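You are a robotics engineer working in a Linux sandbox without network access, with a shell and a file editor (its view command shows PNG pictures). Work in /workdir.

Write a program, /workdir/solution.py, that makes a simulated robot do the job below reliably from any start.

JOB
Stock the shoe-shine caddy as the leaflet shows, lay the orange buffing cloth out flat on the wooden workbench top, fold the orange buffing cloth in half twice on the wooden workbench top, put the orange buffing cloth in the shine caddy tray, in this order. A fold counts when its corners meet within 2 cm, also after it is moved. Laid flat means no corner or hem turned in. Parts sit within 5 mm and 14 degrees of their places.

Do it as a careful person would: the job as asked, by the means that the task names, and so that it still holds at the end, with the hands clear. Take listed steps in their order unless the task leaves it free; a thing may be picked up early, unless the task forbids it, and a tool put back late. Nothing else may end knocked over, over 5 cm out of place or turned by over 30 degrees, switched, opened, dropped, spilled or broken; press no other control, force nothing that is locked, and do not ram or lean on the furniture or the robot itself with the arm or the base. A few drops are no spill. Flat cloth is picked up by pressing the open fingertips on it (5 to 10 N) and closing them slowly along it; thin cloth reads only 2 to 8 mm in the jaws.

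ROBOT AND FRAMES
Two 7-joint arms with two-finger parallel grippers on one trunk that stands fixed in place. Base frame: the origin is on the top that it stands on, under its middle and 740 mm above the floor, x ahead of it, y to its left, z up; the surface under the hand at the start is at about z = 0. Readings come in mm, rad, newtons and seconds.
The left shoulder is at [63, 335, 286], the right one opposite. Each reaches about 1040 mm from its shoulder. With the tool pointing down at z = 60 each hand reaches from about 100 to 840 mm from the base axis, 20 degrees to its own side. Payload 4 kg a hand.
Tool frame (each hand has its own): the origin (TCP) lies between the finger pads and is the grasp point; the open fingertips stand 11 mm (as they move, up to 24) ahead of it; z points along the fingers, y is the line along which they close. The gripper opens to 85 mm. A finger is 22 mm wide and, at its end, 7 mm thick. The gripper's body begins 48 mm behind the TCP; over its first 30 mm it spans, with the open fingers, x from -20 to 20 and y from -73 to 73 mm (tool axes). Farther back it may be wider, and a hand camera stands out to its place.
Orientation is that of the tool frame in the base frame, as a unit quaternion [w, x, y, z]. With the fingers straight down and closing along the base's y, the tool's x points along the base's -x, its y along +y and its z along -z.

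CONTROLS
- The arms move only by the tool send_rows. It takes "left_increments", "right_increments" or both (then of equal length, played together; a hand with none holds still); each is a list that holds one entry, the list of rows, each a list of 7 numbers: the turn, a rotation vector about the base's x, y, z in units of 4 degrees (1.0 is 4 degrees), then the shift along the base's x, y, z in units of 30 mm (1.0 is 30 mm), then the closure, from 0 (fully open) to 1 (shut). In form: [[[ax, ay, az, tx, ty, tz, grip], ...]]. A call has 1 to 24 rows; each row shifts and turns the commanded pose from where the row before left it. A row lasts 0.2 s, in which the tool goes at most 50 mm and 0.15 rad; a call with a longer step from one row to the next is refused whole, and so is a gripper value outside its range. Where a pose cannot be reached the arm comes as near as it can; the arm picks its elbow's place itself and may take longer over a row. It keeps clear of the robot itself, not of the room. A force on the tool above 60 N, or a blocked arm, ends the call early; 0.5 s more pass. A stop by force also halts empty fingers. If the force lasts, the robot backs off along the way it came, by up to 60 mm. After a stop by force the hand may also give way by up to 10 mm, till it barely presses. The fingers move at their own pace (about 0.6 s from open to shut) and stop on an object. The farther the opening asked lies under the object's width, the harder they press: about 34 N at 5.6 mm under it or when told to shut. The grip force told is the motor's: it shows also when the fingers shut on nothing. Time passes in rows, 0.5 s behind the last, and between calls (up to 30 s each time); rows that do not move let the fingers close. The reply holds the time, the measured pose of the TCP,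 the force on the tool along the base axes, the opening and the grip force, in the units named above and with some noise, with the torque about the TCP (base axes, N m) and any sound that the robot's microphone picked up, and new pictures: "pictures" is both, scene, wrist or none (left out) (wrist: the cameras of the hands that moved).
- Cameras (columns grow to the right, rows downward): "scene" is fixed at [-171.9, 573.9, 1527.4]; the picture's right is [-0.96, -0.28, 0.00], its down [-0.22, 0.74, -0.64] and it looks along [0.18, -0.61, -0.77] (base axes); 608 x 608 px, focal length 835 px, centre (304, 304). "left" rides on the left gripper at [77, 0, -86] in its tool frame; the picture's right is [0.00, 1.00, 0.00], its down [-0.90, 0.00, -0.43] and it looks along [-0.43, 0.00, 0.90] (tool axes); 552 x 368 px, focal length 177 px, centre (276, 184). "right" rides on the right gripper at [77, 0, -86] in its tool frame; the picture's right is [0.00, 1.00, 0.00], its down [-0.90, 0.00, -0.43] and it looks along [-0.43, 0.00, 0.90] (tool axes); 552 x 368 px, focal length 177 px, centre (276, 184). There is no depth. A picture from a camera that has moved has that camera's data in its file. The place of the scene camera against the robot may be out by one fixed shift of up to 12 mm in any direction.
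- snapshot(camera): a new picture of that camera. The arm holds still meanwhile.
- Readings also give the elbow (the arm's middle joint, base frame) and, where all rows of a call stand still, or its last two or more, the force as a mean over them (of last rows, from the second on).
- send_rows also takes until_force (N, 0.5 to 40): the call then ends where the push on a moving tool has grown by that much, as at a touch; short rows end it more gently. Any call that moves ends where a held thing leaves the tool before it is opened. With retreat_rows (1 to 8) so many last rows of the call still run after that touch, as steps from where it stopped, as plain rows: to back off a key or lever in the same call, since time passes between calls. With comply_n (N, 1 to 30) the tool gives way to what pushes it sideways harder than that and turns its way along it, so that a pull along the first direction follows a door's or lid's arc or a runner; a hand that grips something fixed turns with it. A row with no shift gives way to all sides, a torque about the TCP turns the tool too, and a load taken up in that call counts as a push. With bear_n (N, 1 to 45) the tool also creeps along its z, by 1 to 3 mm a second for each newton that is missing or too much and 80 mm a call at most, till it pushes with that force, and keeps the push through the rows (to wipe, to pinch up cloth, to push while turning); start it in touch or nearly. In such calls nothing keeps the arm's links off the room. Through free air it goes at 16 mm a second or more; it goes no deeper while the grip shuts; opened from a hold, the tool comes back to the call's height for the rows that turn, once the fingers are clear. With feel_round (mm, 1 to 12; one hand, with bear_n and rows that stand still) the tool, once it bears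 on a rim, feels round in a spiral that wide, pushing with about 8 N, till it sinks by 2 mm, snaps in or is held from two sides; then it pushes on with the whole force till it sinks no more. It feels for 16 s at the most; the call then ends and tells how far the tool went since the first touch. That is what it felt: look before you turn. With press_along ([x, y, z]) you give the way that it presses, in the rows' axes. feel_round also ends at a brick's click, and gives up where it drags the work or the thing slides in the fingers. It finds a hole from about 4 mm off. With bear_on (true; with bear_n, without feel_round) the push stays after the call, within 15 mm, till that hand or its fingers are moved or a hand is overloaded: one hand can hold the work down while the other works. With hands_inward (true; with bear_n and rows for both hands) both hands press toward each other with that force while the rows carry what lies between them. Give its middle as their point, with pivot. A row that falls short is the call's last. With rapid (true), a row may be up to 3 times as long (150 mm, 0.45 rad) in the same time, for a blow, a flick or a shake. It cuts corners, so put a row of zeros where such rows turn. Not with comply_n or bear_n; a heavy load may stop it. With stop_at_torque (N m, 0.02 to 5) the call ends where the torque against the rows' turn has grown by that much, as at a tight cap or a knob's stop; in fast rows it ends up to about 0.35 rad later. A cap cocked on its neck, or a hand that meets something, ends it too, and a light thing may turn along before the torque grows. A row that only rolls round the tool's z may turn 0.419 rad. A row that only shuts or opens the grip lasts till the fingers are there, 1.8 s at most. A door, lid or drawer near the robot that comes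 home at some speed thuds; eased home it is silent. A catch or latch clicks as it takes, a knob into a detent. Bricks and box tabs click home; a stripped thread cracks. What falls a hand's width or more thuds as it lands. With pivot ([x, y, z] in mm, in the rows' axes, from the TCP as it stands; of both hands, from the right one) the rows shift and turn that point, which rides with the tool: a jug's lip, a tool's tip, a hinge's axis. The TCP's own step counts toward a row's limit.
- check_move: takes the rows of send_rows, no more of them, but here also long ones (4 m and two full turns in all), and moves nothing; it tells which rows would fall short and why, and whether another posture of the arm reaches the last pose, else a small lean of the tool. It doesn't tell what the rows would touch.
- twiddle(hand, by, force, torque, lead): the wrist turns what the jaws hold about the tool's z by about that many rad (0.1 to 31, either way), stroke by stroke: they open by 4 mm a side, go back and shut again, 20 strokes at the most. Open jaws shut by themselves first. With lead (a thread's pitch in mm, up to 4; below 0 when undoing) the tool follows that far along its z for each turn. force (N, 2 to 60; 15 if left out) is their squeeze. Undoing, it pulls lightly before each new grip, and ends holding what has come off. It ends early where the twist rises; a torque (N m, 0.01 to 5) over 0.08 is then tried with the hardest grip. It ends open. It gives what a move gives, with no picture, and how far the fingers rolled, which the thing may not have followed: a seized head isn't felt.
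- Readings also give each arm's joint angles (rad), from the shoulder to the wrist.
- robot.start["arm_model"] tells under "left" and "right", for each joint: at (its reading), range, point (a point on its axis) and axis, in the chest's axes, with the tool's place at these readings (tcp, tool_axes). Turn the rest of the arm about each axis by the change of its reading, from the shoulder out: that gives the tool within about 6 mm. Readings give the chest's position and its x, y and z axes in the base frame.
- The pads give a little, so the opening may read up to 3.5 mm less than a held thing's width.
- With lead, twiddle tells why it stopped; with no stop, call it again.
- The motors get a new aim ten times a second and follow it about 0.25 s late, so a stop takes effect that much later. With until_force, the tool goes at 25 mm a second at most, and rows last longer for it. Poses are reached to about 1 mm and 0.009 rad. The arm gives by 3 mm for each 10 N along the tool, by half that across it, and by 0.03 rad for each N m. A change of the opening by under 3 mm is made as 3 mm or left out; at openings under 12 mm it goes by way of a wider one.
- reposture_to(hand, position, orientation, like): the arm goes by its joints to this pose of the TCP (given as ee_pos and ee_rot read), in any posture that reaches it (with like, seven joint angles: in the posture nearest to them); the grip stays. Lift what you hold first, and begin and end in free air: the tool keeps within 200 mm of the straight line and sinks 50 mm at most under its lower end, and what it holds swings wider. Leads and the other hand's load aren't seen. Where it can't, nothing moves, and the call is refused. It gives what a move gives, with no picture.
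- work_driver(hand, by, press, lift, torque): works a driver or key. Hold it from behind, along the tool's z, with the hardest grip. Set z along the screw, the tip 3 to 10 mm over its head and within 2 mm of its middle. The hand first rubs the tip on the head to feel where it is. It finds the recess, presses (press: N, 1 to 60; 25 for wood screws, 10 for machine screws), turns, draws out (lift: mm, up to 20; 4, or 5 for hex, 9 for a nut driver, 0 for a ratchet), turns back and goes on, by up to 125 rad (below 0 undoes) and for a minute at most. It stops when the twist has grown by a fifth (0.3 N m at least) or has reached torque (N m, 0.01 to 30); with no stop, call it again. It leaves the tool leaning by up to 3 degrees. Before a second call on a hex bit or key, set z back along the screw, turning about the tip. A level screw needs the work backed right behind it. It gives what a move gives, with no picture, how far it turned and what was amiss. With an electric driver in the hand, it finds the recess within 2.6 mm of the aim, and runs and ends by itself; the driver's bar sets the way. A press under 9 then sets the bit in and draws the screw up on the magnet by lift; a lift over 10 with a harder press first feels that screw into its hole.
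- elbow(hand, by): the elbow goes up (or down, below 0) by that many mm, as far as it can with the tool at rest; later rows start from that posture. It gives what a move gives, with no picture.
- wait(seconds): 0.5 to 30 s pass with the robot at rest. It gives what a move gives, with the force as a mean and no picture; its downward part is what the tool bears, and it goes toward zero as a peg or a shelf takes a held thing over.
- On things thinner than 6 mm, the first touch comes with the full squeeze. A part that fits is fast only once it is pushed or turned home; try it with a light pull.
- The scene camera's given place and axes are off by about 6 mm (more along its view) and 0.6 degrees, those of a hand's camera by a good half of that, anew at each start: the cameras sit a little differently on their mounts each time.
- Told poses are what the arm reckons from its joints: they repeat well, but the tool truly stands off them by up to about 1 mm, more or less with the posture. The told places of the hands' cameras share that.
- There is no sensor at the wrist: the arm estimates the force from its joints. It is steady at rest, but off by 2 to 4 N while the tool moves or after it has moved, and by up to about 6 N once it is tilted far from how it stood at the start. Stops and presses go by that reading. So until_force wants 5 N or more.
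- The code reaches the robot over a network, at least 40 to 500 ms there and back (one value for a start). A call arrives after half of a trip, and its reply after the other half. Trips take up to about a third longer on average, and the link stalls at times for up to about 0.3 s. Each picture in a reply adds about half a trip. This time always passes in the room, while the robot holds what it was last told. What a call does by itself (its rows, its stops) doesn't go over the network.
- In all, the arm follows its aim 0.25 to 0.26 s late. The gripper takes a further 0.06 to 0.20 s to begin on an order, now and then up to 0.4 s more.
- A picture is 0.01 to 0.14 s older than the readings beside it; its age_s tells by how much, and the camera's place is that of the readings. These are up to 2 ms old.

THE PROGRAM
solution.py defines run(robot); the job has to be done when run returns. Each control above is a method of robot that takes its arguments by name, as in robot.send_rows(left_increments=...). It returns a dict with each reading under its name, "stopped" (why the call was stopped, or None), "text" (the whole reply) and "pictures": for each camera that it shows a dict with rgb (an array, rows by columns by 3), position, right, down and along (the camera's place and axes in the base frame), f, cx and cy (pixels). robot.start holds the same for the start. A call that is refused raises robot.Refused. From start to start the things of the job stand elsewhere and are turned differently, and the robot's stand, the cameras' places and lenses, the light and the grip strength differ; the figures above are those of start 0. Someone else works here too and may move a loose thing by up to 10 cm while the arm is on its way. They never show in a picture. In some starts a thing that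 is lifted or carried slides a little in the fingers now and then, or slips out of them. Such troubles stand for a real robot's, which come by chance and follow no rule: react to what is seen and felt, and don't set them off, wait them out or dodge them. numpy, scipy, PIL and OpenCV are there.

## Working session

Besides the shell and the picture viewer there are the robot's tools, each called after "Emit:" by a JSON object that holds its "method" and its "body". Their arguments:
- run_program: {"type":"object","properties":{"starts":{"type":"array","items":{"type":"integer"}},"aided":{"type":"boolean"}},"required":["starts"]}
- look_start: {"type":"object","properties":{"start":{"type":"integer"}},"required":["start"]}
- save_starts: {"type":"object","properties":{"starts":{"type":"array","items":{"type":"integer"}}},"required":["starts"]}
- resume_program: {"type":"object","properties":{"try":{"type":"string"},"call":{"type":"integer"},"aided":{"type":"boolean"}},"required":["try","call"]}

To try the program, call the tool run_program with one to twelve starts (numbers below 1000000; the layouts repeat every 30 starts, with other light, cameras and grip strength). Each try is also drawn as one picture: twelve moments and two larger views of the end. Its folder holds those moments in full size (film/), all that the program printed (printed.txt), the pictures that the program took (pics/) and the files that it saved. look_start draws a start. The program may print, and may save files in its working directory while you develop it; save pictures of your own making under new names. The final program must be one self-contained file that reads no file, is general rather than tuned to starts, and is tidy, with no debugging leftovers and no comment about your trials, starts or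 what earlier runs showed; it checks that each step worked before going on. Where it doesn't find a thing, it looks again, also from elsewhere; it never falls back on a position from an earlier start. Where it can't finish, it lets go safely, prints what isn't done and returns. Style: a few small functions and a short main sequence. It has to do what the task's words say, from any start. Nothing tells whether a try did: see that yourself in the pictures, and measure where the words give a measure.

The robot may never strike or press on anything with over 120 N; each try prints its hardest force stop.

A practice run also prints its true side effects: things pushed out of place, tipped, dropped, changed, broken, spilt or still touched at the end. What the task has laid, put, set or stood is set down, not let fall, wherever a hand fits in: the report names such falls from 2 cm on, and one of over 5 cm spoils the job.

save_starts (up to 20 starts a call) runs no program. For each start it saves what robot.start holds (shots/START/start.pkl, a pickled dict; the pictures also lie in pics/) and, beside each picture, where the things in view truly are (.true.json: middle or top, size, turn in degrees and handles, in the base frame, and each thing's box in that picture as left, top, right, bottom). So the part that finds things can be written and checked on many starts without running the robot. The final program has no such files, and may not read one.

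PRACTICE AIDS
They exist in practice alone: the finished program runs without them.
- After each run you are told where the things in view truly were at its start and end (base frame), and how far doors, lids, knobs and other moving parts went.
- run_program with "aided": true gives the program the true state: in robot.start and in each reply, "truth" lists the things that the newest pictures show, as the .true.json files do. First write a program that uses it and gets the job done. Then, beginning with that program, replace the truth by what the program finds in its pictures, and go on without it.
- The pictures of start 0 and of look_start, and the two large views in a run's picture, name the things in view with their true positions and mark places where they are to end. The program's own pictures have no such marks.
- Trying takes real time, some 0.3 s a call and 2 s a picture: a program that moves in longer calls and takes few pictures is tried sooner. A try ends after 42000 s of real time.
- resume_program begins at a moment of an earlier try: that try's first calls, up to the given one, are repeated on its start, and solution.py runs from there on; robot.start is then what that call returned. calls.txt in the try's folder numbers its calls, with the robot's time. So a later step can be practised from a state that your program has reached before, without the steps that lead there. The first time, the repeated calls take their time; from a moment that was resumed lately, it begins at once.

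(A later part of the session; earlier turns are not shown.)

View /tmp/w.png

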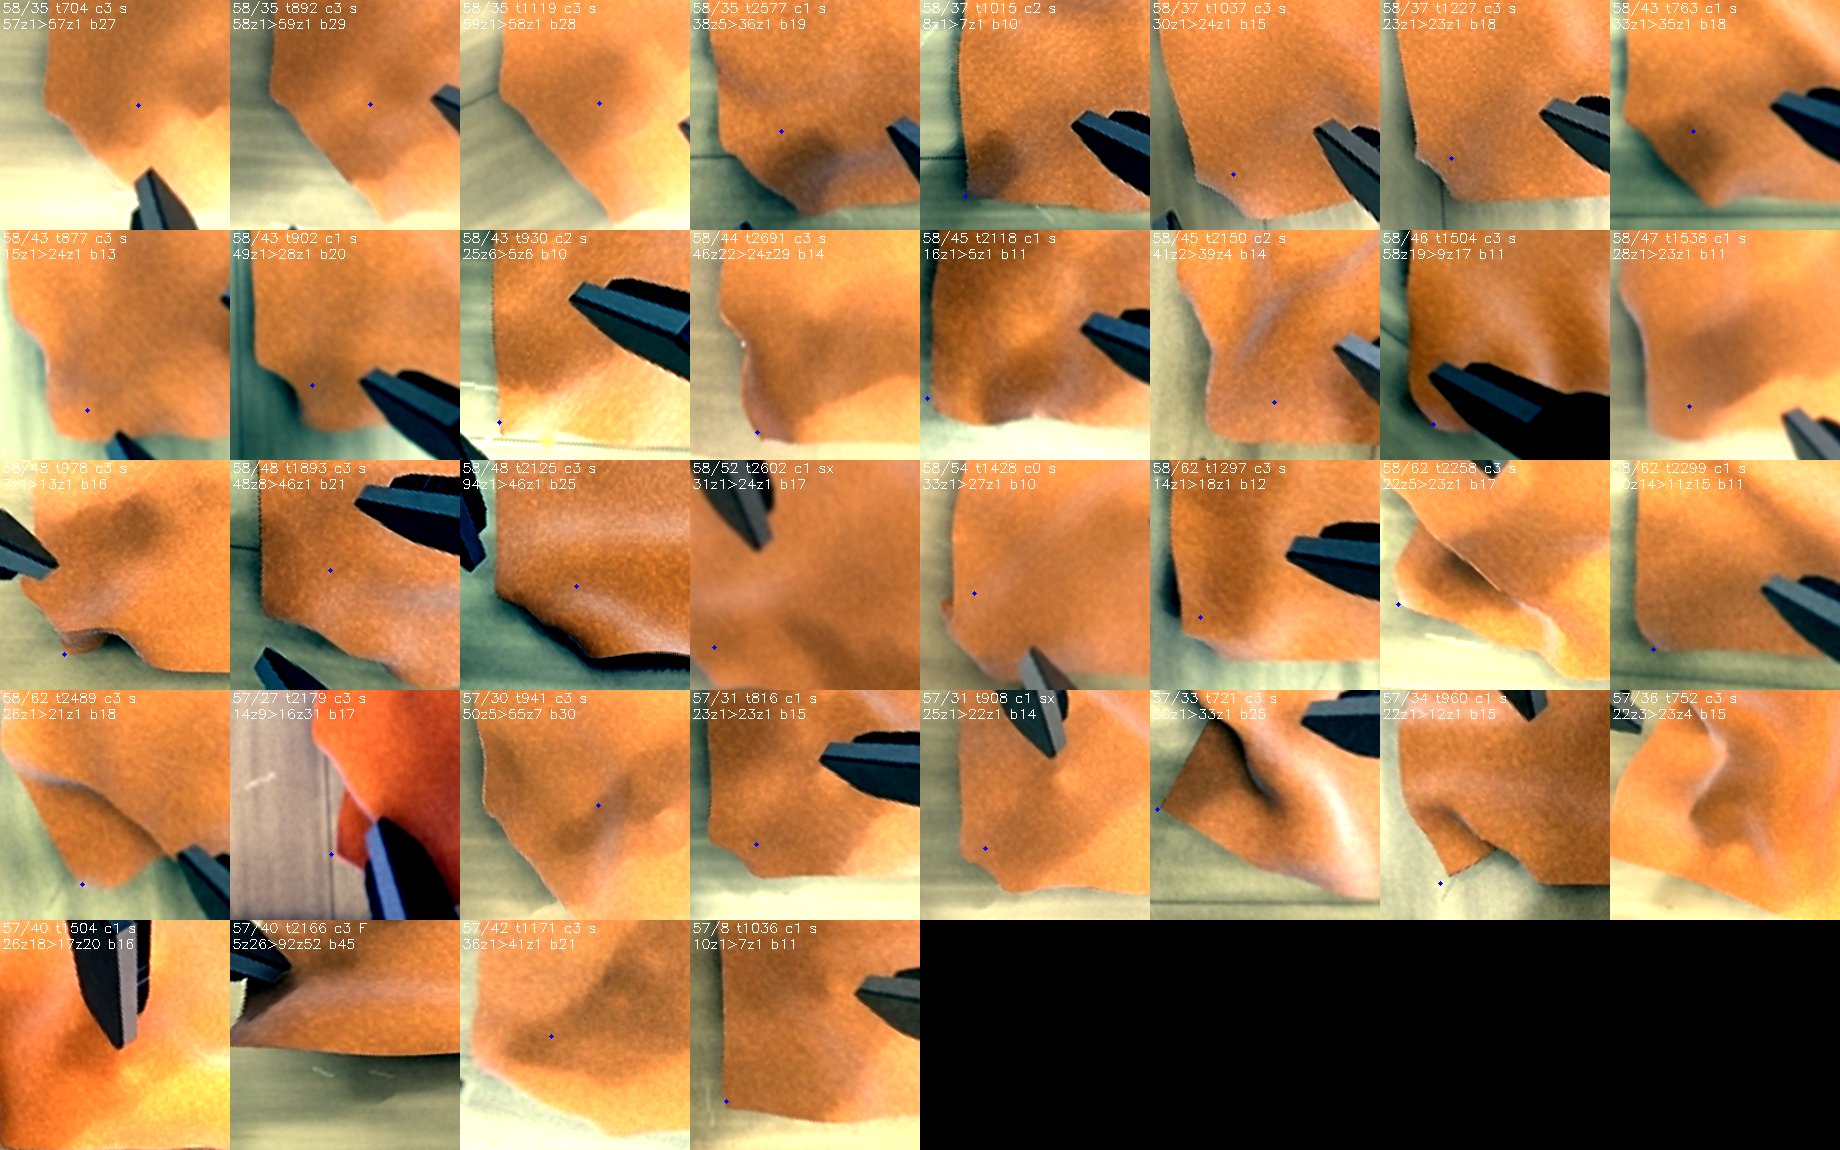

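```bash
cd /workdir; wc -l dev/p*.py solution.py; nproc
```

```text
    18 dev/p0_head.py
   177 dev/p1_view.py
   302 dev/p2_arm.py
   352 dev/p3_find.py
   232 dev/p4_stock.py
    59 dev/p4b_leaflet.py
   688 dev/p5_cloth.py
    45 dev/p6_main.py
    13 dev/pics.py
  1845 solution.py
  3731 total
2
```

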